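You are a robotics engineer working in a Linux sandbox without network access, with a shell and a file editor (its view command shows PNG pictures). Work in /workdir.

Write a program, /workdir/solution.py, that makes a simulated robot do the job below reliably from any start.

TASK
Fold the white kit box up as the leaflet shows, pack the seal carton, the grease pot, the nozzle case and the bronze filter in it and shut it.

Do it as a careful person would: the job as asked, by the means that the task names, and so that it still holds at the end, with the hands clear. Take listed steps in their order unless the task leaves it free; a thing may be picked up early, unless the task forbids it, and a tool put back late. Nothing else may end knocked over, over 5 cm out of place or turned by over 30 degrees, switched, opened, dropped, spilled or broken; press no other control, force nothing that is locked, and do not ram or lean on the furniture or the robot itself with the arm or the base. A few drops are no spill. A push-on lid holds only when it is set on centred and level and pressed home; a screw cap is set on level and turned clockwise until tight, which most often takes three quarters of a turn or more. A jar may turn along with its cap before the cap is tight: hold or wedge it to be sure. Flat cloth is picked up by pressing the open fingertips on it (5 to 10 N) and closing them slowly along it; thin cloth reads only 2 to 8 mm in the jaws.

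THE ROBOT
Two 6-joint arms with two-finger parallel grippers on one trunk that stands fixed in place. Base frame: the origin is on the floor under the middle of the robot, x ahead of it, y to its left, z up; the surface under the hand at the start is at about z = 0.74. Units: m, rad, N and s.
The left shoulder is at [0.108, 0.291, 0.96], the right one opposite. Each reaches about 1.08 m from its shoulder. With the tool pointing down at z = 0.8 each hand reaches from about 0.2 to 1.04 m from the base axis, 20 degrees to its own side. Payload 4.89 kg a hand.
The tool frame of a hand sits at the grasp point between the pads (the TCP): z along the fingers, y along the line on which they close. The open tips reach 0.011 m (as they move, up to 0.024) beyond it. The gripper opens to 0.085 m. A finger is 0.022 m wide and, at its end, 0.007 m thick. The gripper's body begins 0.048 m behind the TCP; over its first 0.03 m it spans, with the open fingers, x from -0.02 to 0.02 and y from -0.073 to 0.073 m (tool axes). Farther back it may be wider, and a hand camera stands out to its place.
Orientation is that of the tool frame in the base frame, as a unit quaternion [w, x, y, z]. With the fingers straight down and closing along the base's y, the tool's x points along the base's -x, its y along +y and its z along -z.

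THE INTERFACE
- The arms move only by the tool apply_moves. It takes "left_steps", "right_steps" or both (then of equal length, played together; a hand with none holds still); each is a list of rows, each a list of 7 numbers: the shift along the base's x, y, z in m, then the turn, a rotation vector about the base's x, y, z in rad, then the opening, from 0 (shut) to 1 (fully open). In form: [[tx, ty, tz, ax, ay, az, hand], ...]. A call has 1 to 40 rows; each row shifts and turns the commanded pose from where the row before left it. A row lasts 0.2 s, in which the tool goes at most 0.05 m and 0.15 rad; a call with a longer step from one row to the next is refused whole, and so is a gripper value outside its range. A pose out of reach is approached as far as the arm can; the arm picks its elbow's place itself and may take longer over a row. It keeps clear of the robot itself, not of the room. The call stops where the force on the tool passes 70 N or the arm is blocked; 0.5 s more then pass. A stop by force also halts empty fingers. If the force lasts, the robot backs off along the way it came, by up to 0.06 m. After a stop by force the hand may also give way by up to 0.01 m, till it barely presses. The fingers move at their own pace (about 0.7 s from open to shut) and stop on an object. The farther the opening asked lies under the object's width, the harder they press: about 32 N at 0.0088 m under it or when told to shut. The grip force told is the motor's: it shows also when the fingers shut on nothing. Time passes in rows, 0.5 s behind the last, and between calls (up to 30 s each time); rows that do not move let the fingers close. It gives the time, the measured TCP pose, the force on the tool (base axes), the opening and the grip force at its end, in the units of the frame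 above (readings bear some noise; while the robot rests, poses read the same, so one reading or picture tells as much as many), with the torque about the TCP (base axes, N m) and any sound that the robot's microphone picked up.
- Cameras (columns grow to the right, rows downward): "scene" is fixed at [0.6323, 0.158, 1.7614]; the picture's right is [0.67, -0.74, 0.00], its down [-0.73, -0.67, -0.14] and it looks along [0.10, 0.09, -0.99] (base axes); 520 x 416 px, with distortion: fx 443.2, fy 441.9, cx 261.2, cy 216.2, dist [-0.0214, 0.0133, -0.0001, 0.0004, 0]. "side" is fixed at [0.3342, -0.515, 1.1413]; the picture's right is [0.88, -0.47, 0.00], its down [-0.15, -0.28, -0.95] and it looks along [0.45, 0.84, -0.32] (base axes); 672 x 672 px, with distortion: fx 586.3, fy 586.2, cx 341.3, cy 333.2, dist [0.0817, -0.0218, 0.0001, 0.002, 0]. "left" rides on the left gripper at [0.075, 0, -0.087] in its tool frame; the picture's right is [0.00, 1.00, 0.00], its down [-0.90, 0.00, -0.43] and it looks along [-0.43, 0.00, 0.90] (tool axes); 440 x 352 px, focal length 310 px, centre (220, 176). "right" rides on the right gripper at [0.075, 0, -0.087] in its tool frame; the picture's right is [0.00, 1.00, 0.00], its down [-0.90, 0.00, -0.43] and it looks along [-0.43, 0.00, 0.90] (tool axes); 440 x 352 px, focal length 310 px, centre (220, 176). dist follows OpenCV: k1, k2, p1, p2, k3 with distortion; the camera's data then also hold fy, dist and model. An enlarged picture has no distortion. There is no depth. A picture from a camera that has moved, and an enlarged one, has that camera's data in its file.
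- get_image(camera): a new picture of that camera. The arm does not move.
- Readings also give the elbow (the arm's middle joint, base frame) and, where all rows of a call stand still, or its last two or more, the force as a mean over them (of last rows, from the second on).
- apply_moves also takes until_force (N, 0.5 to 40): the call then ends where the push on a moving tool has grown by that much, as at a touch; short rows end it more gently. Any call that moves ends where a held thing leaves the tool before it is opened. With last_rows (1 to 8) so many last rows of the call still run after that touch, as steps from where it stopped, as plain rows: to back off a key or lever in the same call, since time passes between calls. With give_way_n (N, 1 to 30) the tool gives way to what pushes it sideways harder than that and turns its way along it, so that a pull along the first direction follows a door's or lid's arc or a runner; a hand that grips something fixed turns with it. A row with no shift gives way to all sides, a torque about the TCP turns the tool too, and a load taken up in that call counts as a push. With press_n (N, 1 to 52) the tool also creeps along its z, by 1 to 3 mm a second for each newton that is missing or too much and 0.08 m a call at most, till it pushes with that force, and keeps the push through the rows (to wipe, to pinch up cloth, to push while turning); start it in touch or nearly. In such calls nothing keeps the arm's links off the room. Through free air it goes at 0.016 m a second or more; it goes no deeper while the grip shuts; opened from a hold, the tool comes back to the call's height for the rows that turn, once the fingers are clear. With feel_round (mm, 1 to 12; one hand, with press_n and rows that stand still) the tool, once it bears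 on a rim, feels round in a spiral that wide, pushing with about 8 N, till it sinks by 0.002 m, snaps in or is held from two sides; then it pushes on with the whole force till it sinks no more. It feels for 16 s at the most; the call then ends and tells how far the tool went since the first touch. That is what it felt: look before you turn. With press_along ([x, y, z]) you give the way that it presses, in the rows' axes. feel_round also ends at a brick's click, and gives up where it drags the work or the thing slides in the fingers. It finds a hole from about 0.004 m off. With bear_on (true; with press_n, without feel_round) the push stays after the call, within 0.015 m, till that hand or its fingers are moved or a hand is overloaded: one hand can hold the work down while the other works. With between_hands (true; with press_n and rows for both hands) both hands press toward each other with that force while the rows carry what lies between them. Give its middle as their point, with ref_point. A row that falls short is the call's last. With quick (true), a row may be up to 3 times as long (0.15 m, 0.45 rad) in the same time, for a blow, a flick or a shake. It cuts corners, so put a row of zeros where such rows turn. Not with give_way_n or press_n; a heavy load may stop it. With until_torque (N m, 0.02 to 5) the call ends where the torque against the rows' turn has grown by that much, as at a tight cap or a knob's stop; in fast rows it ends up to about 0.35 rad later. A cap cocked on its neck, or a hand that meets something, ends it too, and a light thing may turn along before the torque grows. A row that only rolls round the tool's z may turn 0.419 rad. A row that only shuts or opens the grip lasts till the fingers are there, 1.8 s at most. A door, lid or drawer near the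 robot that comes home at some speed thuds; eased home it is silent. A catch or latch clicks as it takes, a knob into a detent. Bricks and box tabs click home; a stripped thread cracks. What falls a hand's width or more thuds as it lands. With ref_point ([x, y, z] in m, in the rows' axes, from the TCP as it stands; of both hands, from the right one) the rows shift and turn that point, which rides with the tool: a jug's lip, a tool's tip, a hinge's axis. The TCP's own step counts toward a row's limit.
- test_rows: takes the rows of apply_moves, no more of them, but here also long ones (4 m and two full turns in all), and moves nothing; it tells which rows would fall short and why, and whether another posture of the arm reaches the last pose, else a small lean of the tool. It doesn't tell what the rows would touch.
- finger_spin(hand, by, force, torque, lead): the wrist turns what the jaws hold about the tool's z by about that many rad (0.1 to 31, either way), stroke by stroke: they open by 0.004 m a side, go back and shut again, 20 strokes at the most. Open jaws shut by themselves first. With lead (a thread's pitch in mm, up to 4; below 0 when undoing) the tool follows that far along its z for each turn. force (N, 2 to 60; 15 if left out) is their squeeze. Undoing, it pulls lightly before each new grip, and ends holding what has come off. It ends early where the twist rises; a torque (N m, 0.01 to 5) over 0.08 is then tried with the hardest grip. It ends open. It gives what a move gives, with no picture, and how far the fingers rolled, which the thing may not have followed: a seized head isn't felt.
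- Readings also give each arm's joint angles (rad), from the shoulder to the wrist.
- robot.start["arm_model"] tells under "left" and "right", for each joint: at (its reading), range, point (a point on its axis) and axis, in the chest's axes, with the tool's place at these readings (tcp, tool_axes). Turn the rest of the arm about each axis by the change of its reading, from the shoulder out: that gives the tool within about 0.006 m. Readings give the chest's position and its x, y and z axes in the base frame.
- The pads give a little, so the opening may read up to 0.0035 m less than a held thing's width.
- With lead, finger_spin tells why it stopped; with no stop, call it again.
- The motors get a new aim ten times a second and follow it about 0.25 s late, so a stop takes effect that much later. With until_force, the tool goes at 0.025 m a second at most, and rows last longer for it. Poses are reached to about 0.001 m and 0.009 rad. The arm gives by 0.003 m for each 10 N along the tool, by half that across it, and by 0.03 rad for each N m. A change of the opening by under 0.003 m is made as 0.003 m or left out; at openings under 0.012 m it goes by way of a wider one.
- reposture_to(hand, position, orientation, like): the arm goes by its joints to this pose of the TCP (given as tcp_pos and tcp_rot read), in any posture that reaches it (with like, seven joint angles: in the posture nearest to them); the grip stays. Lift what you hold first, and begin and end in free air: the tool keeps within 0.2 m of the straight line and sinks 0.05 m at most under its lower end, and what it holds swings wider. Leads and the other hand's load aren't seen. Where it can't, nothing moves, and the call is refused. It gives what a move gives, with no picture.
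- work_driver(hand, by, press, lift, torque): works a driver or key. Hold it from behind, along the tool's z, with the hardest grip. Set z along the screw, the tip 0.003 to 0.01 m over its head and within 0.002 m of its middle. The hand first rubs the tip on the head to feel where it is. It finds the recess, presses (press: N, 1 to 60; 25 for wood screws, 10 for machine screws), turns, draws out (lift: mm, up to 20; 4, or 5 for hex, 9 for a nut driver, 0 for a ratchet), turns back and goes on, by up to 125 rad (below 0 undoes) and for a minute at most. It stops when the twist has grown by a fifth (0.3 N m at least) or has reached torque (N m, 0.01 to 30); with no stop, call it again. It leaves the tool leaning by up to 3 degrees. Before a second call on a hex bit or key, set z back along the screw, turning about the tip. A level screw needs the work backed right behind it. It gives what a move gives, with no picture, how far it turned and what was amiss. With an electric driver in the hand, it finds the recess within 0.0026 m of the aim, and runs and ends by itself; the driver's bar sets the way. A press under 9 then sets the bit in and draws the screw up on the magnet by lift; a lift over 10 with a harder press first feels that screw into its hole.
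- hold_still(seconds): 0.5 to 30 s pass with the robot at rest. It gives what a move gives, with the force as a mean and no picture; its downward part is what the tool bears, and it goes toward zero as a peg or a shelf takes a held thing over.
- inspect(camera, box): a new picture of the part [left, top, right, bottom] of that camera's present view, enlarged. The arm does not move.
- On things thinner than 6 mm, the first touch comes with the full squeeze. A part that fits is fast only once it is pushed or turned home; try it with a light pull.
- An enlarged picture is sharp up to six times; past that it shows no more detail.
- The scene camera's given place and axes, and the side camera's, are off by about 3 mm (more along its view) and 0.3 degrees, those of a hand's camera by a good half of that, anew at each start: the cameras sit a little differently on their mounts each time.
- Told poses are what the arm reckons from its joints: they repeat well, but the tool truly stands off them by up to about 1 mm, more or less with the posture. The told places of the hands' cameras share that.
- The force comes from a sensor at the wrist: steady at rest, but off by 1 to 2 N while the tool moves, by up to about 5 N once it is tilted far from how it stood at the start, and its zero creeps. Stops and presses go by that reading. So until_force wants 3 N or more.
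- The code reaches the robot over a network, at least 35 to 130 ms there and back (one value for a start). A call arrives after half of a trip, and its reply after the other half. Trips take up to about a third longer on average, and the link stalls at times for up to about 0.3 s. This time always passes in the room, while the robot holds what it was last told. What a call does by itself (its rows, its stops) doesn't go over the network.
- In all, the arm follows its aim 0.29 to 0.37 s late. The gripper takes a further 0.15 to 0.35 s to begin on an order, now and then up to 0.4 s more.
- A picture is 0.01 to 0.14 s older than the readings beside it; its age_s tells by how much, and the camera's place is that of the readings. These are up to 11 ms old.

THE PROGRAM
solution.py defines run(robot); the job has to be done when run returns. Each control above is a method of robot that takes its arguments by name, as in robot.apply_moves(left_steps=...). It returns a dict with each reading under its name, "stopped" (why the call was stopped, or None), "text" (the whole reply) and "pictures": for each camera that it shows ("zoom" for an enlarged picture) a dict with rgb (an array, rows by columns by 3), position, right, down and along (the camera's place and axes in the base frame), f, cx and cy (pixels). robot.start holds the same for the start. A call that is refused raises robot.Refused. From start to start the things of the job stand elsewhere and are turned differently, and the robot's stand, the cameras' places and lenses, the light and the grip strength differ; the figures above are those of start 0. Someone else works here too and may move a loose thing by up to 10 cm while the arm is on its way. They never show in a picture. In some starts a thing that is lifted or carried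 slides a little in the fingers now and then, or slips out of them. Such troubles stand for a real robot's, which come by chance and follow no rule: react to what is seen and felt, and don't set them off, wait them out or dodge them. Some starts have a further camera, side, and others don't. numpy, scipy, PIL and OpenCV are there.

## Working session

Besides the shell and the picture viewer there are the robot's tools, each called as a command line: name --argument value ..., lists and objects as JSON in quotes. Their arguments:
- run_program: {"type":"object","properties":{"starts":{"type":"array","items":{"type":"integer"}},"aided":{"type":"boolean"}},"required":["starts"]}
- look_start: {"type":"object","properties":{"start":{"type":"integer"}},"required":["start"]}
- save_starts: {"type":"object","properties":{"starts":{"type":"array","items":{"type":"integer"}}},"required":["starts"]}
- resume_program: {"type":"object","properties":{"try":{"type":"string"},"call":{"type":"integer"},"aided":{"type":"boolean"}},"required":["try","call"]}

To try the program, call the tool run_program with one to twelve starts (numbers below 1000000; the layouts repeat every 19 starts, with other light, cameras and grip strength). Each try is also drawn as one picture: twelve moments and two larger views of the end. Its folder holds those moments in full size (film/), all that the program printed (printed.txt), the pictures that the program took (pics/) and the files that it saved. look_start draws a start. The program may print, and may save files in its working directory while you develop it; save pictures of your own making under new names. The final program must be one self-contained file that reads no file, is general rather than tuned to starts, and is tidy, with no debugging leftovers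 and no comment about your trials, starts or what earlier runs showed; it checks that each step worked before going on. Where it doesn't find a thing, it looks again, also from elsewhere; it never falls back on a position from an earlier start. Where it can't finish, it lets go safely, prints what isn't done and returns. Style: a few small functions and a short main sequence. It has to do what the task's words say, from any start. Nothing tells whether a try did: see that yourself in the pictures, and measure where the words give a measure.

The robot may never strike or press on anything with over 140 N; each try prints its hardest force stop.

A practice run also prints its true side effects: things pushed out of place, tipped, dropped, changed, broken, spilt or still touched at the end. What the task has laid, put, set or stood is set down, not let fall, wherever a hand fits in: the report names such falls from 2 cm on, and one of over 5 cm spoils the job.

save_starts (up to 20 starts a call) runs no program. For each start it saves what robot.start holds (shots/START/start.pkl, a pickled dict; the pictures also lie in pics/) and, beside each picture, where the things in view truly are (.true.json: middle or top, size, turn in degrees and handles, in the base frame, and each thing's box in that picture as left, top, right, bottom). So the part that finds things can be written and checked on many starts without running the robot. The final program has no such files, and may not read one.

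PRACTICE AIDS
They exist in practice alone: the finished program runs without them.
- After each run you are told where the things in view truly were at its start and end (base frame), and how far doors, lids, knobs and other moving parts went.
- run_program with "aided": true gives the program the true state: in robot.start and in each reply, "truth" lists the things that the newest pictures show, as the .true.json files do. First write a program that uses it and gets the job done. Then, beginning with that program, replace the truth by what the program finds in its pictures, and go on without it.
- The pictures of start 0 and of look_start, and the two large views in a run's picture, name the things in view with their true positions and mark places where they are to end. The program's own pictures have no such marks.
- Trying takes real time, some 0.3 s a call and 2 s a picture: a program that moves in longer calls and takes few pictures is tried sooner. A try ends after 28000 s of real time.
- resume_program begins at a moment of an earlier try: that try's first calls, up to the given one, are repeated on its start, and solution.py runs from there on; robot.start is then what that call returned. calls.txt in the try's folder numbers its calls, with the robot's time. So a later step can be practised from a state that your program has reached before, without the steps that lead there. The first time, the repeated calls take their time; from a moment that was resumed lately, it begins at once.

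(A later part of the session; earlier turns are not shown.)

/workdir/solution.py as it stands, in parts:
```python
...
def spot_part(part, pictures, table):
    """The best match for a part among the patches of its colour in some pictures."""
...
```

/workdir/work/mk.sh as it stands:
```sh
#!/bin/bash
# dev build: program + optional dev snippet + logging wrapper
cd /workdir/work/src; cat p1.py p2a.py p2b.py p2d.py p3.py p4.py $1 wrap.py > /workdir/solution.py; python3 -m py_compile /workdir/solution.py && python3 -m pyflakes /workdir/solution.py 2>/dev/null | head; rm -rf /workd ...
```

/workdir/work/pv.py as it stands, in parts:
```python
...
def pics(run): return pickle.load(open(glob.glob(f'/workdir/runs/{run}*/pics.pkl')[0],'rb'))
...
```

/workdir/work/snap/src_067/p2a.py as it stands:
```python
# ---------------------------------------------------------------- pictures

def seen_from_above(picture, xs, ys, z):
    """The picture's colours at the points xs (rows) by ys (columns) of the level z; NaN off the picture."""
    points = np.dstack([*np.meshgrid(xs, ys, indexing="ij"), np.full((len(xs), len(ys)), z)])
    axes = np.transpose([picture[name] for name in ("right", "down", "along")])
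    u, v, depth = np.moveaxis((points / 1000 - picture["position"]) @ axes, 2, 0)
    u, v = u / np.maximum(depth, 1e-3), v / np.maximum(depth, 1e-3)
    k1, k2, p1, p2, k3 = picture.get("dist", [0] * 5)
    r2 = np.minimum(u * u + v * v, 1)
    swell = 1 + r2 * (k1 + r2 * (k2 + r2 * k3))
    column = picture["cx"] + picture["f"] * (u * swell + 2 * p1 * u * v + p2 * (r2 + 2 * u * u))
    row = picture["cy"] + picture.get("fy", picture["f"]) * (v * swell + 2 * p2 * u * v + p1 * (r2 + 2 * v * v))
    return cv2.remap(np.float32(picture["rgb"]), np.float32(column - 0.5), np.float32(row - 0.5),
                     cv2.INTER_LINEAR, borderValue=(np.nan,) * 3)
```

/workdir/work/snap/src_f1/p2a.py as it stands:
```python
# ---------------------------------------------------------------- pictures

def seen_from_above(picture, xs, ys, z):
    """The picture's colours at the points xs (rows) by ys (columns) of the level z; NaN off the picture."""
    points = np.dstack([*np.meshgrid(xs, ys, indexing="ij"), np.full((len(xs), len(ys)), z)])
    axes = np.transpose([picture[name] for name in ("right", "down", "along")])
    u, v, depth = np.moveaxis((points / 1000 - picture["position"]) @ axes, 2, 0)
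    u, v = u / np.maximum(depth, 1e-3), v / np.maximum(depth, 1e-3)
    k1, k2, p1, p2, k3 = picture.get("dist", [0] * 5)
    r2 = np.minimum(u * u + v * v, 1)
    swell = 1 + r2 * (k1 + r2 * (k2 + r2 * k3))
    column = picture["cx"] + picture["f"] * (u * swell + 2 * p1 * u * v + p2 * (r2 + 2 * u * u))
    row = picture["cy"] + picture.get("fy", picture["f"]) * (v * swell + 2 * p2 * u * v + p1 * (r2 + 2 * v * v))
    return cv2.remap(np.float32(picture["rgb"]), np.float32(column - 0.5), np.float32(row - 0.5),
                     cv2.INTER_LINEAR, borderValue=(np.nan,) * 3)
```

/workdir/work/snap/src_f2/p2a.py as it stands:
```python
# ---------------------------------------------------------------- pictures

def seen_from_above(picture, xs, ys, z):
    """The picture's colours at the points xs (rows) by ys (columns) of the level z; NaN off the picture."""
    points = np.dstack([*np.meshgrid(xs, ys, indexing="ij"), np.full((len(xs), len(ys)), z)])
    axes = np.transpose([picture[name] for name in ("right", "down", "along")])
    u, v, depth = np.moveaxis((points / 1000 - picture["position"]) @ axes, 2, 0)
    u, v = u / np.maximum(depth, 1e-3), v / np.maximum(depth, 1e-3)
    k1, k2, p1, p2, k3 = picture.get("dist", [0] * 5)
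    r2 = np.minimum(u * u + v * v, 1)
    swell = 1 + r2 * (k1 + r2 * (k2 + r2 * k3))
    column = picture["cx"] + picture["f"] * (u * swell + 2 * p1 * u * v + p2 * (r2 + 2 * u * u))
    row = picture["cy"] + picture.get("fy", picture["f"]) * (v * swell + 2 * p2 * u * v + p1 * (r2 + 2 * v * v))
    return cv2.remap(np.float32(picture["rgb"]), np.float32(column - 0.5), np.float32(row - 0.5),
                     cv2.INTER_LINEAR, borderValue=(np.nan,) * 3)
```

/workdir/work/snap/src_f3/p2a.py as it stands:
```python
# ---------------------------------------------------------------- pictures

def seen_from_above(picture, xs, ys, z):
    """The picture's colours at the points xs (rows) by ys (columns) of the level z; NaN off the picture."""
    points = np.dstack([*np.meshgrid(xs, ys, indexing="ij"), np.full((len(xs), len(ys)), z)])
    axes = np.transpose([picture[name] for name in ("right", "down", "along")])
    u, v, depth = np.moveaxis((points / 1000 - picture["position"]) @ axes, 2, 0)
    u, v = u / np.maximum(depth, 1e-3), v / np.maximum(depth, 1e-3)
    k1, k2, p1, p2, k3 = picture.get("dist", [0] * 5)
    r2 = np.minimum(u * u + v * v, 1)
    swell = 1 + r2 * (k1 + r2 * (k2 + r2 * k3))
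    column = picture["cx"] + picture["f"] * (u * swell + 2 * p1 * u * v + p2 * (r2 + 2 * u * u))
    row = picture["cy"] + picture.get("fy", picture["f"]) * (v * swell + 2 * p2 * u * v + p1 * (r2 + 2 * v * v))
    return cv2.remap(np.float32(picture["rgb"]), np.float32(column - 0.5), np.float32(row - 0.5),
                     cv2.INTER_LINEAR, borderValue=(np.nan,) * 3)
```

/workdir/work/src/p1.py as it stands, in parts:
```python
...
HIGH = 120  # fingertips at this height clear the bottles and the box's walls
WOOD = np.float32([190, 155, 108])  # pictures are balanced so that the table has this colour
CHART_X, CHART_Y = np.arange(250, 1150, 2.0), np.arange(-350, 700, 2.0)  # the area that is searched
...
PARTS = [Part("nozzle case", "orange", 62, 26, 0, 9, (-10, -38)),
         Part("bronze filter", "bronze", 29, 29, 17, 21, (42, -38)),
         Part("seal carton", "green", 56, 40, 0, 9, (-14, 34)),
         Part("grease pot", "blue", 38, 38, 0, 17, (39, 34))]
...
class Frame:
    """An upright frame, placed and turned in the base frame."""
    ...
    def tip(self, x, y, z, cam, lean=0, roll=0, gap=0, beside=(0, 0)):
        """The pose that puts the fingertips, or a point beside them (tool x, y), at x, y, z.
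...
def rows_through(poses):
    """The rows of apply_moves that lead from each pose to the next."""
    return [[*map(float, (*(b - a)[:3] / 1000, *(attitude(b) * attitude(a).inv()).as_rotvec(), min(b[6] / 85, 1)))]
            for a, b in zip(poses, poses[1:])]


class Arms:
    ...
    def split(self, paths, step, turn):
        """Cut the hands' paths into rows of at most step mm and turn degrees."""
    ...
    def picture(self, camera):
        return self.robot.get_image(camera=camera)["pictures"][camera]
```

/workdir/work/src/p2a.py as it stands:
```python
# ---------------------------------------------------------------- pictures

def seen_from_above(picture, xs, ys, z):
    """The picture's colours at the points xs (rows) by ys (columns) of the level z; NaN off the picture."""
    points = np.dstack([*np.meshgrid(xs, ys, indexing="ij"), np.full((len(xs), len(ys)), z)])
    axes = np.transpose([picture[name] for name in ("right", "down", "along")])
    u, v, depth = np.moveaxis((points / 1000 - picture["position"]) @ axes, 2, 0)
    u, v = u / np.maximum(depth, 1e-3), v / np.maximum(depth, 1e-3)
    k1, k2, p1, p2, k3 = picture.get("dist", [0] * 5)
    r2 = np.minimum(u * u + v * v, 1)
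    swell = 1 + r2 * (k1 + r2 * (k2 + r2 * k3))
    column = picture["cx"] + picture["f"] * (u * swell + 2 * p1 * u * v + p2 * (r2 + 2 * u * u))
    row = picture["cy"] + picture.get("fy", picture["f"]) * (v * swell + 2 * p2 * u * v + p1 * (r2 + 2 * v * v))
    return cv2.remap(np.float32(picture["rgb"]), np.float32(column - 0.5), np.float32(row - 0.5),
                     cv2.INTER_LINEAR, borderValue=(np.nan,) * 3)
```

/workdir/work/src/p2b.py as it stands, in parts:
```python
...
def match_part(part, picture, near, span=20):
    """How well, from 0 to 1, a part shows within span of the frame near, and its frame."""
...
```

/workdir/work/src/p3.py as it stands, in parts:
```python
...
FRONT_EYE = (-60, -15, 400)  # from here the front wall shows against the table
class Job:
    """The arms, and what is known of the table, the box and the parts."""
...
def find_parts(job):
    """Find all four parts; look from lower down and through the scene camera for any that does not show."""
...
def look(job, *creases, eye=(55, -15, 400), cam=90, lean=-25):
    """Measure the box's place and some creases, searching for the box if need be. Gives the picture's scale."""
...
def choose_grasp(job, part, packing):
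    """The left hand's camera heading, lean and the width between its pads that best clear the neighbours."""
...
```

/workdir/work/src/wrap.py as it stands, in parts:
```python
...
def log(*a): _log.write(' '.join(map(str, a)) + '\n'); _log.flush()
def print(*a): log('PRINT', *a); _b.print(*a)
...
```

```bash
cd /workdir/work; grep -n "0.78" -B3 -A4 src/p2a.py; cat ../runs/098_start3018/printed.txt; ls ../runs/098_start3018; tail -130 ../runs/098_start3018/calls.txt | awk '{printf "%s:%s:%s ", $1,$2,$4} END{print ""}'
```

```text
Trouble (fold the right wing up): the flap slipped off the fingers.
Trouble (pack the parts): the bronze filter is not where it was.
Trouble (pack the parts): a pose is out of reach.
Trouble (pack the parts): a pose is out of reach.
The box is folded, packed and shut.
calls.txt
film
film.png
pics
printed.txt
solution.py
373:868.7:apply_moves 374:868.8:get_image 375:873.7:apply_moves 376:873.8:get_image 377:877.4:apply_moves 378:877.5:get_image 379:880.0:apply_moves 380:880.2:get_image 381:885.1:apply_moves 382:885.2:get_image 383:891.8:apply_moves 384:891.9:get_image 385:896.9:apply_moves 386:899.3:apply_moves 387:905.8:apply_moves 388:910.9:apply_moves 389:912.4:apply_moves 390:914.2:apply_moves 391:917.7:apply_moves 392:917.8:get_image 393:921.4:apply_moves 394:921.5:get_image 395:924.0:apply_moves 396:924.2:get_image 397:929.8:apply_moves 398:930.0:get_image 399:935.5:apply_moves 400:935.7:get_image 401:937.0:apply_moves 402:939.0:apply_moves 403:942.5:apply_moves 404:942.6:get_image 405:946.2:apply_moves 406:946.3:get_image 407:948.9:apply_moves 408:949.0:get_image 409:954.6:apply_moves 410:954.8:get_image 411:958.2:apply_moves 412:959.2:apply_moves 413:960.9:apply_moves 414:965.3:apply_moves 415:965.4:get_image 416:969.0:apply_moves 417:969.1:get_image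 418:971.6:apply_moves 419:971.8:get_image 420:977.1:apply_moves 421:977.2:get_image 422:980.8:apply_moves 423:981.7:apply_moves 424:983.5:apply_moves 425:987.8:apply_moves 426:987.9:get_image 427:991.5:apply_moves 428:991.6:get_image 429:994.1:apply_moves 430:994.3:get_image 431:999.8:apply_moves 432:999.9:get_image 433:1004.5:apply_moves 434:1004.6:get_image 435:1009.3:apply_moves 436:1011.7:apply_moves 437:1017.1:apply_moves 438:1022.1:apply_moves 439:1023.7:apply_moves 440:1025.4:apply_moves 441:1029.0:apply_moves 442:1029.1:get_image 443:1032.6:apply_moves 444:1032.8:get_image 445:1035.3:apply_moves 446:1035.4:get_image 447:1040.6:apply_moves 448:1040.7:get_image 449:1047.8:apply_moves 450:1047.9:get_image 451:1052.9:apply_moves 452:1055.2:apply_moves 453:1061.0:apply_moves 454:1066.1:apply_moves 455:1067.6:apply_moves 456:1069.4:apply_moves 457:1072.9:apply_moves 458:1073.0:get_image 459:1076.6:apply_moves 460:1076.7:get_image 461:1079.2:apply_moves 462:1079.4:get_image 463:1085.7:apply_moves 464:1085.8:get_image 465:1091.6:apply_moves 466:1091.7:get_image 467:1096.7:apply_moves 468:1098.8:apply_moves 469:1103.4:apply_moves 470:1108.5:apply_moves 471:1110.0:apply_moves 472:1111.8:apply_moves 473:1115.3:apply_moves 474:1115.4:get_image 475:1119.0:apply_moves 476:1119.1:get_image 477:1121.6:apply_moves 478:1121.7:get_image 479:1126.9:apply_moves 480:1127.0:get_image 481:1129.1:apply_moves 482:1129.2:get_image 483:1134.4:apply_moves 484:1135.3:apply_moves 485:1138.6:apply_moves 486:1140.1:apply_moves 487:1148.1:apply_moves 488:1150.2:apply_moves 489:1151.6:apply_moves 490:1153.3:apply_moves 491:1157.1:apply_moves 492:1160.2:apply_moves 493:1161.8:apply_moves 494:1163.7:apply_moves 495:1165.7:apply_moves 496:1167.0:apply_moves 497:1169.0:apply_moves 498:1172.1:apply_moves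 499:1173.7:apply_moves 500:1177.2:apply_moves 501:1177.3:get_image 502:1181.2:apply_moves 
```

```bash
cd /workdir/work; grep -n "0.78" src/*.py; ls ../runs/098_start3018/pics | tail -90 | grep png | tr '\n' ' '; cat > t_mont.py <<'EOF'
import sys
from PIL import Image, ImageDraw
run=sys.argv[1]; names=sys.argv[2:]
ims=[Image.open(f"/workdir/runs/{run}/pics/{n}.png").convert("RGB").resize((440,352)) for n in names]
W=3; H=(len(ims)+W-1)//W
m=Image.new("RGB",(440*W,352*H))
for i,(im,n) in enumerate(zip(ims,names)):
    ImageDraw.Draw(im).text((3,3),n,fill=(255,0,0)); m.paste(im,(440*(i%W),352*(i//W)))
m.save("/workdir/work/v.png")
EOF
```

```text
src/p2b.py:15:    pixels = pixels[(pixels[:, 2] < 0.78 * pixels[:, 0]) & (pixels.mean(axis=1) > 50)]
353_left.png 380_left.png 382_left.png 406_left.png 408_left.png 425_left.png 427_right.png 430_left.png 432_left.png 434_left.png 436_left.png 444_right.png 446_left.png 449_left.png 451_left.png 453_left.png 457_right.png 459_left.png 461_left.png 463_left.png 468_right.png 470_left.png 472_left.png 475_left.png 480_right.png 482_left.png 484_left.png 486_left.png 488_left.png 497_right.png 499_left.png 501_left.png 503_left.png 505_left.png 513_right.png 515_left.png 517_left.png 520_left.png 522_left.png 530_right.png 532_left.png 534_left.png 536_left.png 538_left.png 558_left.png 
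```

```bash
cd /workdir/work; python3 t_mont.py 098_start3018 449_left 451_left 453_left 461_left 463_left 472_left 484_left 486_left 488_left
```

```text
(no output)
```

View /workdir/work/v.png

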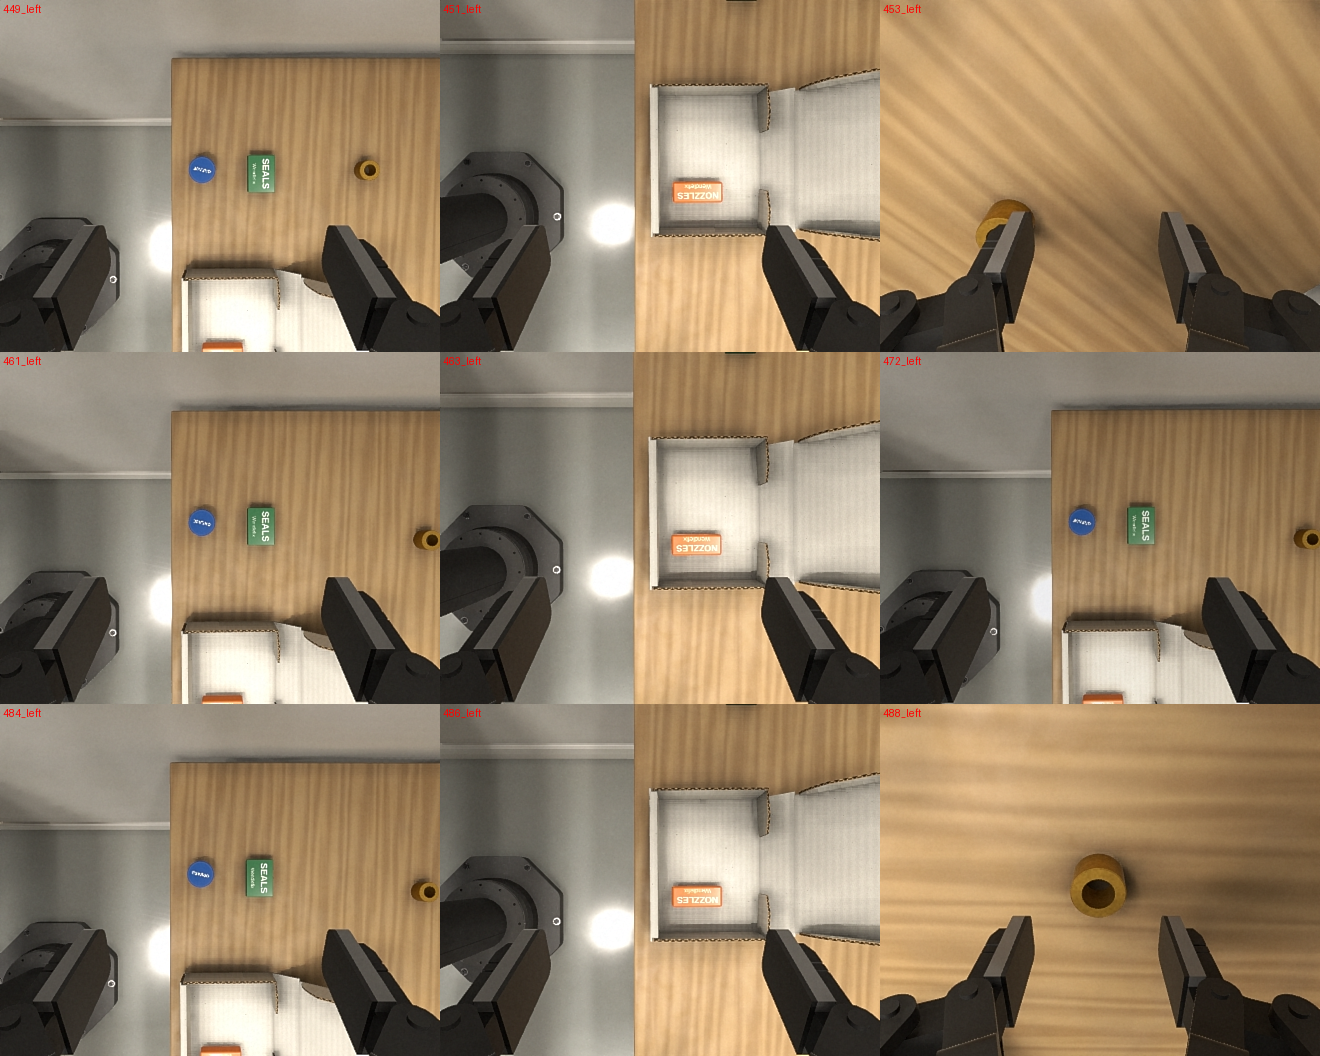

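```bash
cd /workdir/work/src; python3 - <<'EOF'
s=open("p2b.py").read()
old="""    pixels = pixels[(pixels[:, 2] < 0.78 * pixels[:, 0]) & (pixels.mean(axis=1) > 50)]
    gain = WOOD / np.median(pixels, axis=0) if len(pixels) else 1
"""
assert old in s
print(s[:1200])
EOF
cat wrap.py; cat d2.py
```

```text
def square(size):
    return np.ones((size, size))


def ramp(value, low, high):
    return np.nan_to_num(np.clip((value - low) / (high - low), 0, 1))


def materials(picture, xs, ys, z):
    """Maps, from 0 to 1, of wood, white card (in shade too, or well lit) and each part's colour.

    The wood sets the white balance.
    """
    pixels = np.float32(picture["rgb"][::3, ::3]).reshape(-1, 3)
    pixels = pixels[(pixels[:, 2] < 0.78 * pixels[:, 0]) & (pixels.mean(axis=1) > 50)]
    gain = WOOD / np.median(pixels, axis=0) if len(pixels) else 1
    r, g, b = np.moveaxis(seen_from_above(picture, xs, ys, z) * gain + 4, 2, 0)
    cool, light = np.log(b / r) + 0.54, ramp(r + g + b, 0, 1000)
    orange = ramp(r - g - 0.44 * (r - b), 4, 12) * ramp(r - b, 15, 35) * ramp((g - b) - 0.15 * (r - b), 0, 8)
    bronze = ramp(-cool, 0.12, 0.25) * (1 - orange) * ramp(r - g, 5, 15)
    glare = ramp(light, 0.55, 0.65)
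    green, blue = ramp(g - np.maximum(r, b), 4, 14) * (1 - glare), ramp(b - np.maximum(r, g), 10, 25) * (1 - glare)
    plain = 1 - np.max([orange, bronze, green, blue], axis=0)
    white = ramp(cool, 0.14, 0.34) * plain
    return {"wood": ramp(-cool, -0.34, -0.14) * ramp(light, 0.15,


# ======== development wrapper (not part of the final program) ========
import pickle as _pickle, inspect as _inspect, builtins as _b, traceback as _tb
_log = open('log.txt', 'w')
def log(*a): _log.write(' '.join(map(str, a)) + '\n'); _log.flush()
def print(*a): log('PRINT', *a); _b.print(*a)
_SH = {'left front ear':'LFE','right front ear':'RFE','left back ear':'LBE','right back ear':'RBE','left side':'LS','right side':'RS','front wall':'FW','wall top':'WT','inner wall':'IW','back wall':'BW','right lid wing':'RW','left lid wing':'LW','lid flap':'TK','lid':'LID'}
class Spy:
    def __init__(s, robot):
        s.robot, s.start, s.Refused, s.T, s.n, s.pics, s.last = robot, robot.start, robot.Refused, {}, 0, [], {}
        s.note(robot.start)
    def note(s, r):
        for t in r.get('truth', []) or []: s.T[t['name']] = t
    def __getattr__(s, name):
        def call(**kw):
            r = getattr(s.robot, name)(**kw); s.n += 1; s.note(r)
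            who = '<'.join([f.function for f in _inspect.stack()[1:10] if f.function not in ('move','picture','call','run','<module>','_run_code','_run_module_code','run_path','call','<lambda>')][:3])
            out = '%d %.0fs %s' % (s.n, r.get('time_s', 0), who)
            if name in ('get_image', 'inspect'):
                for k, p in r['pictures'].items(): s.pics.append((s.n, who, k, p, {t['name']: t for t in r.get('truth', []) or []}))
                out += ' PIC%d %s' % (len(s.pics) - 1, kw['camera'])
            t = s.T.get('white kit box')
            F = Frame(t['centre'][0] * 1000, t['centre'][1] * 1000, 740, t['yaw'] + 90) if t else Frame(0, 0, 740)
            for h in HANDS:
                if h + '_steps' in kw:
                    R = Rotation.from_quat(np.roll(r[h + '_tcp_rot'], -1)); g = r[h + '_finger_gap'] * 1000
                    out += ' %s(%.0f %.0f %.1f)F(%.0f %.0f %.0f)g%.1f' % (h[0].upper(), *F.local(np.array(r[h + '_tcp_pos']) * 1000 + R.apply([0, 0, finger_length(g)])), *F.turn.inv().apply(r[h + '_ft_force']), g)
            now = {_SH.get(n[14:], n): ('%.1f' if n[14:] in ('wall top','inner wall','front wall') else '%.0f') % x['now'] for n, x in s.T.items() if 'now' in x}
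            if t: now['box'] = '(%.0f,%.0f,%.0f,t%.0f)' % (t['centre'][0] * 1000, t['centre'][1] * 1000, wrap(t['yaw'] + 90), t['tilt'])
            for n in ('seal carton', 'grease pot', 'nozzle case', 'bronze filter'):
                if n in s.T: x = s.T[n]; now[n.split()[1]] = '(%.0f,%.0f,%.0f,y%.0f,t%.0f)' % (*(np.array(x['centre']) * 1000 - [0, 0, 740]), x['yaw'], x['tilt'])
            out += ' | ' + ' '.join('%s=%s' % (k, v) for k, v in now.items() if s.last.get(k, '0').replace('-0', '0') != v.replace('-0', '0')); s.last = now
            if r.get('stopped'): out += ' STOP:' + ('touch' if 'changed by' in r['stopped'] else r['stopped'][:110])
            ex = [l[:160] for l in r.get('text', '').split('\n') if l and not l.startswith(('left_', 'right_', 'time_s', 'chest', 'left joints', 'right joints', 'stop', 'the call', 'picture'))]
            log(out, *(ex if name == 'apply_moves' else []))
            return r
        return call
_run = run
def run(robot):
    spy = Spy(robot)
    try: (dev if 'dev' in globals() else _run)(spy)
    except Exception: print(_tb.format_exc()[-900:])
    _pickle.dump(spy.pics, open('pics.pkl', 'wb'))


_achieve = achieve
def achieve(job, what, *a, **k):
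    log('==', what)
    try: _achieve(job, what, *a, **{**k, 'tries': k.get('tries', 2)})
    finally: _pickle.dump((job.table.origin, job.front, job.row, job.box and (job.box.origin, job.box.heading), job.angles, job.offset, job.zoom), open('state_%d.pkl' % job.arms.robot.n, 'wb'))
    if what == STOP_AFTER: raise Setback('dev stop')
```

```bash
cd /workdir/work/src; python3 - <<'EOF'
s=open("p2b.py").read()
old="""    pixels = pixels[(pixels[:, 2] < 0.78 * pixels[:, 0]) & (pixels.mean(axis=1) > 50)]
    gain = WOOD / np.median(pixels, axis=0) if len(pixels) else 1
    r, g, b = np.moveaxis(seen_from_above(picture, xs, ys, z) * gain + 4, 2, 0)
"""
new="""    r, g, b = np.moveaxis(seen_from_above(picture, xs, ys, z) * white_balance(picture) + 4, 2, 0)
"""
s=s.replace(old,new)
old2='''    """Maps, from 0 to 1, of wood, white card (in shade too, or well lit) and each part's colour.

    The wood sets the white balance.
    """
    pixels = np.float32(picture["rgb"][::3, ::3]).reshape(-1, 3)
'''
assert old2 in s
s=s.replace(old2,'''    """Maps, from 0 to 1, of wood, white card (in shade too, or well lit) and each part's colour."""
''')
s=s.replace('''def materials(picture''','''def white_balance(picture):
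    """The gains that give the table its usual colour. In warm light the grey floor is brownish too, but less so."""
    pixels = np.float32(picture["rgb"][::3, ::3]).reshape(-1, 3)
    brown = pixels[(pixels[:, 2] < 0.78 * pixels[:, 0]) & (pixels.mean(axis=1) > 50)]
    if not len(brown):
        return 1
    blueness = brown[:, 2] / brown[:, 0]
    return WOOD / np.median(brown[blueness <= 1.15 * np.percentile(blueness, 25)], axis=0)


def materials(picture''')
open("p2b.py","w").write(s)
EOF
cat > d.py <<'EOF'
STOP_AFTER = ""
def dev(robot):
    job = Job(robot); job.box=Frame(634,160,740,0); job.table=Frame(0,0,740); job.zoom=1.0001
    job.angles={"back wall":41,"lid":5,"tuck":56,"left wing":95,"right wing":95,"left side":90,"right side":90,"left back ear":86,"right back ear":86,**dict.fromkeys(["front wall", "wall top", "inner wall", "left front ear", "right front ear"], 90)}
    find_parts(job)
    part = PARTS[1]; place = job.parts[part]
    print(place.origin, place.heading, job.row, job.front, choose_grasp(job, part, True), robot.start["arm_model"]["left"]["point"][0], robot.start.get("chest position"))
    look(job, "back wall", "lid", eye=FRONT_EYE)
    arms = job.arms
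    print(arms.aim["left"].round())
    for lean in (0, 20, 35):
        out = []
        for cam in range(45, 316, 15):
            def over(h): return Frame(*place.origin).tip(0, 0, 6 + 11 * np.sin(np.radians(lean)) + h, cam, lean, gap=29)
            poses = arms.split({"left": [over(HIGH), over(0)]}, 40, 8)["left"][:40]
            r = robot.robot.test_rows(left_steps=rows_through([arms.aim["left"], *poses]))
            out.append((cam, r["text"][:200]))
        log(lean, *out)
    print(r.keys())
EOF
../mk.sh d.py; cd ..; python3 t_fail.py
```

```text
0.9193391642371235 [578.59847344 161.81425789 740.        ] -0.2951906664101918 1.0000973714976156 0.0 -16 1032
0.9154518950437318 [578.53948552 161.79553761 740.        ] -0.28340475303540713 1.0000899575464688 0.0 -16 1032
```

resume_program --try "098_start3018" --call 402 --aided true

```text
start 3018: the program ran to its end; ended at 961 s after 65 calls; force stops 0; side effects: none; picture: runs/099_start3018/film.png
truly, at the start (base frame, m): white kit box middle [0.658, 0.165, 0.741], turned -81.0 degrees; seal carton middle [0.609, 0.364, 0.749], turned 140.0 degrees; white kit box inside top [0.659, 0.165, 0.743], turned -81.0 degrees; grease pot middle [0.787, 0.354, 0.75], turned 123.0 degrees; nozzle case middle [0.74, -0.039, 0.749], turned -138.0 degrees; bronze filter middle [0.874, -0.071, 0.751], turned 142.0 degrees; blue flush bottle middle [0.603, -0.124, 0.782], turned 22.0 degrees; green primer bottle middle [0.603, -0.182, 0.777], turned 22.0 degrees; yellow oil bottle middle [0.603, -0.24, 0.779], turned 22.0 degrees; white kit box right front ear middle [0.583, 0.043, 0.741], turned to -0.0 degrees (shut 90.0, open 0.0); purple threadlocker bottle middle [0.603, -0.298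, 0.775], turned 22.0 degrees; white kit box right side middle [0.675, 0.058, 0.741], turned to 0.0 degrees (shut 90.0, open 0.0); white kit box left back ear middle [0.729, 0.286, 0.741], turned to 0.0 degrees (shut 90.0, open 0.0); white kit box left side middle [0.64, 0.271, 0.741], turned to 0.0 degrees (shut 90.0, open 0.0); black caddy middle [0.785, -0.24, 0.753], turned 0.0 degrees; white kit box inner wall middle [0.519, 0.142, 0.741], turned to -0.0 degrees (shut 90.0, open 0.0)
truly, at the end (base frame, m): white kit box middle [0.638, 0.164, 0.741], turned -90.0 degrees; seal carton middle [0.683, 0.399, 0.749], turned -90.0 degrees; white kit box inside top [0.64, 0.164, 0.743], turned -90.0 degrees; grease pot middle [0.594, 0.405, 0.75], turned 167.0 degrees; nozzle case middle [0.625, 0.126, 0.752], turned -180.0 degrees; bronze filter middle [0.936, 0.379, 0.751], turned -99.0 degrees; white kit box wall top middle [0.572, 0.164, 0.785], turned to 88.0 degrees (shut 90.0, open 0.0); yellow oil bottle middle [0.603, -0.24, 0.779], turned 22.0 degrees; white kit box right front ear middle [0.573, 0.104, 0.763], turned to 89.5 degrees (shut 90.0, open 0.0); green primer bottle middle [0.603, -0.182, 0.777], turned 22.0 degrees; white kit box inner wall middle [0.576, 0.164, 0.764], turned to 91.1 degrees (shut 90.0, open 0.0); white kit box front wall middle [0.569, 0.164, 0.763], turned to 89.3 degrees (shut 90.0, open 0.0); white kit box right side middle [0.639, 0.078, 0.763], turned to 89.0 degrees (shut 90.0, open 0.0); purple threadlocker bottle middle [0.603, -0.298, 0.775], turned 22.0 degrees; blue flush bottle middle [0.603, -0.124, 0.782], turned 22.0 degrees; white kit box left front ear middle [0.572, 0.223, 0.763], turned to 89.5 degrees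 (shut 90.0, open 0.0)
truly, parts that move: white kit box right front ear turns from 90 (shut) to 0 (open) degrees: -0 at the start, -27.9 to 170 on the way, 89.5 at the end; white kit box right side turns from 90 (shut) to 0 (open) degrees: 0 at the start, 0 to 146.3 on the way, 89 at the end; white kit box left back ear turns from 90 (shut) to 0 (open) degrees: 0 at the start, -46.7 to 167.4 on the way, 86.5 at the end; white kit box left side turns from 90 (shut) to 0 (open) degrees: 0 at the start, 0 to 151 on the way, 89.8 at the end; white kit box inner wall turns from 90 (shut) to 0 (open) degrees: -0 at the start, -0.5 to 108.4 on the way, 91.1 at the end; white kit box left front ear turns from 90 (shut) to 0 (open) degrees: -0 at the start, -46.8 to 166.4 on the way, 89.5 at the end; white kit box wall top turns from 90 (shut) to 0 (open) degrees: -0 at the start, -1 to 97.4 on the way, 88 at the end; white kit box front wall turns from 90 (shut) to 0 (open) degrees: -0 at the start, -0.1 to 90 on the way, 89.3 at the end
[ 603. -236.  740.] 0 406.0 544.0 (135, 0, 29) [0.06, 0.42, 0.0] [0.0, 0.0, 0.9599]
[ 574.  114. 1029.   90.   -0.  -25.   85.]
dict_keys(['stopped', 'text', 'left hand would fall short', 'truth', 'pictures'])
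```

```bash
cd /workdir; ls runs | tail -3; ls runs/099_start3018 runs/099_start3018/pics | head -40; cmp solution.py work/snap/final_3.py; cp work/snap/final_3.py solution.py; cd work; cat > t_bronze.py <<'EOF'
import sys, json, importlib.util, numpy as np, cv2
from PIL import Image
def mod(path):
    spec = importlib.util.spec_from_file_location("S", path); S = importlib.util.module_from_spec(spec); spec.loader.exec_module(S); return S
def load(p):
    d = json.load(open(p+".json")); d["rgb"] = np.array(Image.open(p+".png").convert("RGB"))
    for k in ("position","right","down","along"): d[k]=np.array(d[k])
    return d
if __name__=="__main__":
  S = mod("/workdir/work/snap/final_3.py")
  for names in (["444_right","446_left","449_left"],["457_right","459_left","461_left"],["468_right","470_left","472_left"],["480_right","482_left","484_left"]):
    for n in names:
        sc, f = S.spot_part(S.PARTS[1], [load("/workdir/runs/098_start3018/pics/"+n)], 740)
        print(n, round(float(sc),2), f and f.origin, end=" | ")
    print()
EOF
python3 t_bronze.py; python3 t_mont.py 098_start3018 457_right 468_right 480_right
```

```text
098_start3016
098_start3018
099_start3018
runs/099_start3018:
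calls.txt
film
film.png
log.txt
pics
pics.pkl
printed.txt
solution.py

runs/099_start3018/pics:
458_right.json
458_right.png
460_left.json
460_left.png
462_left.json
462_left.png
464_left.json
464_left.png
solution.py work/snap/final_3.py differ: byte 9047, line 215
444_right 0.6 [ 603. -237.  740.] | 446_left 0.37 [827. 387. 740.] | 449_left 0.82 [839. 402. 740.] | 
457_right 0.66 [ 603. -236.  740.] | 459_left 0.49 [931. 376. 740.] | 461_left 0.62 [930. 377. 740.] | 
468_right 0.61 [ 603. -238.  740.] | 470_left 0.57 [932. 376. 740.] | 472_left 0.62 [930. 377. 740.] | 
480_right 0.62 [ 603. -237.  740.] | 482_left 0.55 [932. 376. 740.] | 484_left 0.65 [932. 377. 740.] | 
```

View /workdir/work/v.png

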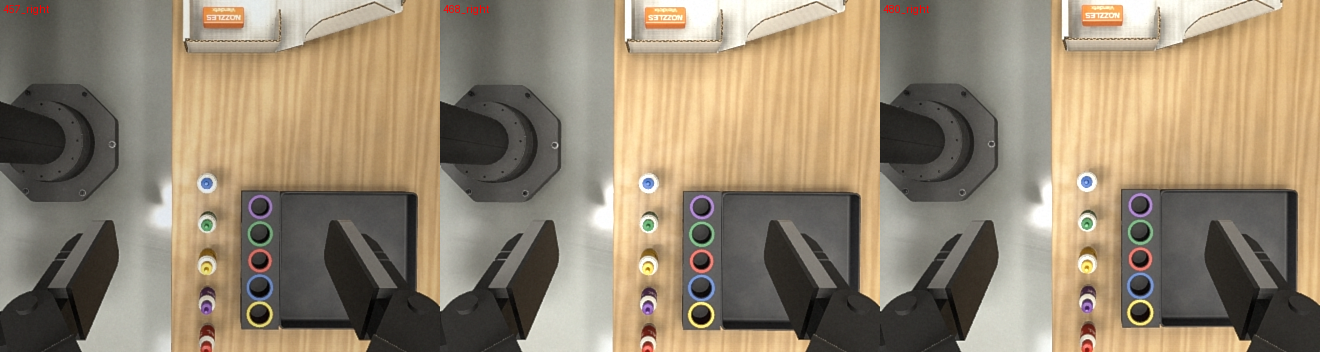

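```bash
cd /workdir/work; cat > bld.sh <<'EOF'
#!/bin/bash
# final-style build into work/cand.py (leaves solution.py alone)
cd /workdir/work/src; cat p1.py p2a.py p2b.py p2d.py p3.py p4.py | grep -v "^ *log(" > ../cand.py
EOF
chmod +x bld.sh; ./bld.sh; cat > t_set.py <<'EOF'
import glob, pickle, numpy as np, collections
out=[]
for r in sorted(glob.glob("/workdir/runs/*/pics.pkl")):
    try: P=pickle.load(open(r,"rb"))
    except Exception as e: continue
    for n,who,k,p,T in P:
        if not T: continue
        if ("chart" in who or "carry" in who) or k=="scene":
            out.append((r.split("/")[3],n,who,k,p,T))
print(len(out), collections.Counter((o[3],o[2].split("<")[0]) for o in out), len({o[0].split("_")[1] for o in out}))
pickle.dump(out,open("set.pkl","wb"))
print(out[0][5].keys(), list(out[0][5].values())[0])
EOF
python3 t_set.py; nproc; ls ../shots | wc -l
```

```text
1572 Counter({('left', 'view'): 852, ('right', 'view'): 426, ('left', 'carry'): 238, ('scene', 'look'): 39, ('scene', 'dev'): 15, ('scene', 'find_parts'): 2}) 32
dict_keys(['white kit box', 'seal carton', 'white kit box inside', 'grease pot', 'nozzle case', 'bronze filter', 'yellow oil bottle', 'purple threadlocker bottle', 'green primer bottle', 'red sealant bottle', 'blue flush bottle', 'white kit box inner wall', 'white kit box wall top', 'white kit box left front ear', 'white kit box front wall', 'black caddy']) {'name': 'white kit box', 'centre': [0.767, 0.197, 0.741], 'size': [0.173, 0.138, 0.003], 'yaw': -105.0, 'tilt': 0, 'foot_top_z': [0.74, 0.743]}
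2
19
```

```bash
cd /workdir/work; cat > t_cand.py <<'EOF'
import pickle, numpy as np, cv2, sys
from t_bronze import mod
from multiprocessing import Pool
S = mod("cand.py")
D = [d for d in pickle.load(open("set.pkl","rb")) if "carry" not in d[2].split("<")[0]]
def cands(part, picture, table=740):
    patches = S.materials(picture, S.CHART_X, S.CHART_Y, table + part.shows_at)[part.colour] > 0.5
    stats = cv2.connectedComponentsWithStats(np.uint8(patches))[2][1:]
    return [S.match_part(part, picture, S.Frame(S.CHART_X[top + h // 2], S.CHART_Y[left + w // 2], table))
                    for left, top, w, h, area in stats if 25 < area < 1200]
def f(i):
    run,n,who,k,p,T = D[i]; out=[]
    for pi in PI:
        part=S.PARTS[pi]
        for sc,fr in cands(part,p):
            if sc<0.15: continue
            near=min(((np.linalg.norm(np.array(t["centre"][:2])*1000-fr.origin[:2]),nm) for nm,t in T.items() if "centre" in t and not nm.startswith("white kit box ")), default=(999,""))
            t=T.get(part.name); d=np.linalg.norm(np.array(t["centre"][:2])*1000-fr.origin[:2]) if t else 999
            out.append((i,pi,float(sc),fr.origin[:2],d,near[1] if near[0]<40 else "other"))
    return out
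PI=[int(c) for c in sys.argv[1]]; step=int(sys.argv[2])
res=sum(Pool(2).map(f,range(0,len(D),step),8),[])
pickle.dump(res,open("cands.pkl","wb"))
import collections
for pi in PI:
    for cam in ("hand","scene"):
        R=[r for r in res if r[1]==pi and (D[r[0]][3]=="scene")==(cam=="scene")]
        tr=[r[2] for r in R if r[4]<8]
        if tr: print(S.PARTS[pi].name,cam,"true",len(tr),np.percentile(tr,[1,5,10,25,50,90]).round(2))
        by=collections.defaultdict(list)
        for r in R:
            if r[4]>=25: by[r[5]].append(r[2])
        for k,v in by.items(): print("    false",k,len(v),np.percentile(v,[50,90,100]).round(2))
EOF
time python3 t_cand.py 0123 2
```

```text
nozzle case hand true 344 [0.28 0.4  0.47 0.64 0.75 0.9 ]
    false nozzle case 22 [0.27 0.35 0.4 ]
    false other 30 [0.16 0.16 0.17]
nozzle case scene true 26 [0.28 0.28 0.32 0.59 0.77 0.87]
    false red sealant bottle 9 [0.26 0.32 0.32]
    false other 3 [0.28 0.28 0.28]
bronze filter hand true 307 [0.47 0.75 0.77 0.83 0.9  0.99]
    false red sealant bottle 68 [0.41 0.43 0.44]
    false yellow oil bottle 206 [0.61 0.69 0.73]
    false other 677 [0.34 0.6  0.7 ]
    false bronze filter 17 [0.28 0.31 0.32]
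    false nozzle case 27 [0.34 0.58 0.71]
bronze filter scene true 24 [0.6  0.64 0.65 0.71 0.73 0.89]
    false yellow oil bottle 21 [0.71 0.72 0.74]
    false red sealant bottle 13 [0.31 0.38 0.39]
    false other 21 [0.26 0.35 0.43]
    false nozzle case 2 [0.54 0.55 0.55]
seal carton hand true 324 [0.36 0.46 0.53 0.7  0.96 1.  ]
    false seal carton 2 [0.17 0.17 0.17]
seal carton scene true 24 [0.42 0.42 0.44 0.91 0.93 0.98]
    false other 8 [0.16 0.19 0.21]
grease pot hand true 267 [0.16 0.25 0.4  0.93 0.96 0.98]
    false other 337 [0.22 0.25 0.29]
    false blue flush bottle 258 [0.27 0.32 0.36]
grease pot scene true 22 [0.19 0.22 0.83 0.84 0.88 0.93]
    false blue flush bottle 9 [0.2  0.26 0.26]
    false other 65 [0.29 0.39 0.43]
real	4m45.850s
user	8m49.034s
sys	0m33.850s
```

```bash
cd /workdir/work; cat > t_crop.py <<'EOF'
import pickle, numpy as np, cv2, random
from t_bronze import mod
from PIL import Image, ImageDraw
S = mod("cand.py")
D = [d for d in pickle.load(open("set.pkl","rb")) if "carry" not in d[2].split("<")[0]]
R=[r for r in pickle.load(open("cands.pkl","rb")) if r[1]==1]
random.seed(1)
def row(sel):
    ims=[]
    for r in sel:
        xs,ys=(c+np.arange(-25,25,0.5) for c in r[3])
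        p=D[r[0]][4]
        im=np.uint8(np.clip(np.nan_to_num(S.seen_from_above(p,xs,ys,761)*S.white_balance(p)),0,255))
        im=Image.fromarray(im); ImageDraw.Draw(im).text((1,1),"%.2f %s"%(r[2],D[r[0]][3][0]),fill=(0,0,255)); ims.append(np.array(im))
    return np.hstack(ims+[np.zeros((100,100,3),np.uint8)]*(13-len(ims)))
tr=sorted([r for r in R if r[4]<8],key=lambda r:r[2])
rows=[row(tr[:13]),row(tr[13:52:3]),row(random.sample(tr,13)),row([r for r in tr if D[r[0]][3]=="scene"][:13])]
for k in ("yellow oil bottle","other","nozzle case","red sealant bottle"):
    fl=sorted([r for r in R if r[4]>=25 and r[5]==k],key=lambda r:-r[2])
    rows.append(row(fl[:max(13,len(fl)//2):max(1,len(fl)//26)][:13]))
Image.fromarray(np.vstack(rows)).save("v.png")
EOF
python3 t_crop.py
```

```text
(no output)
```

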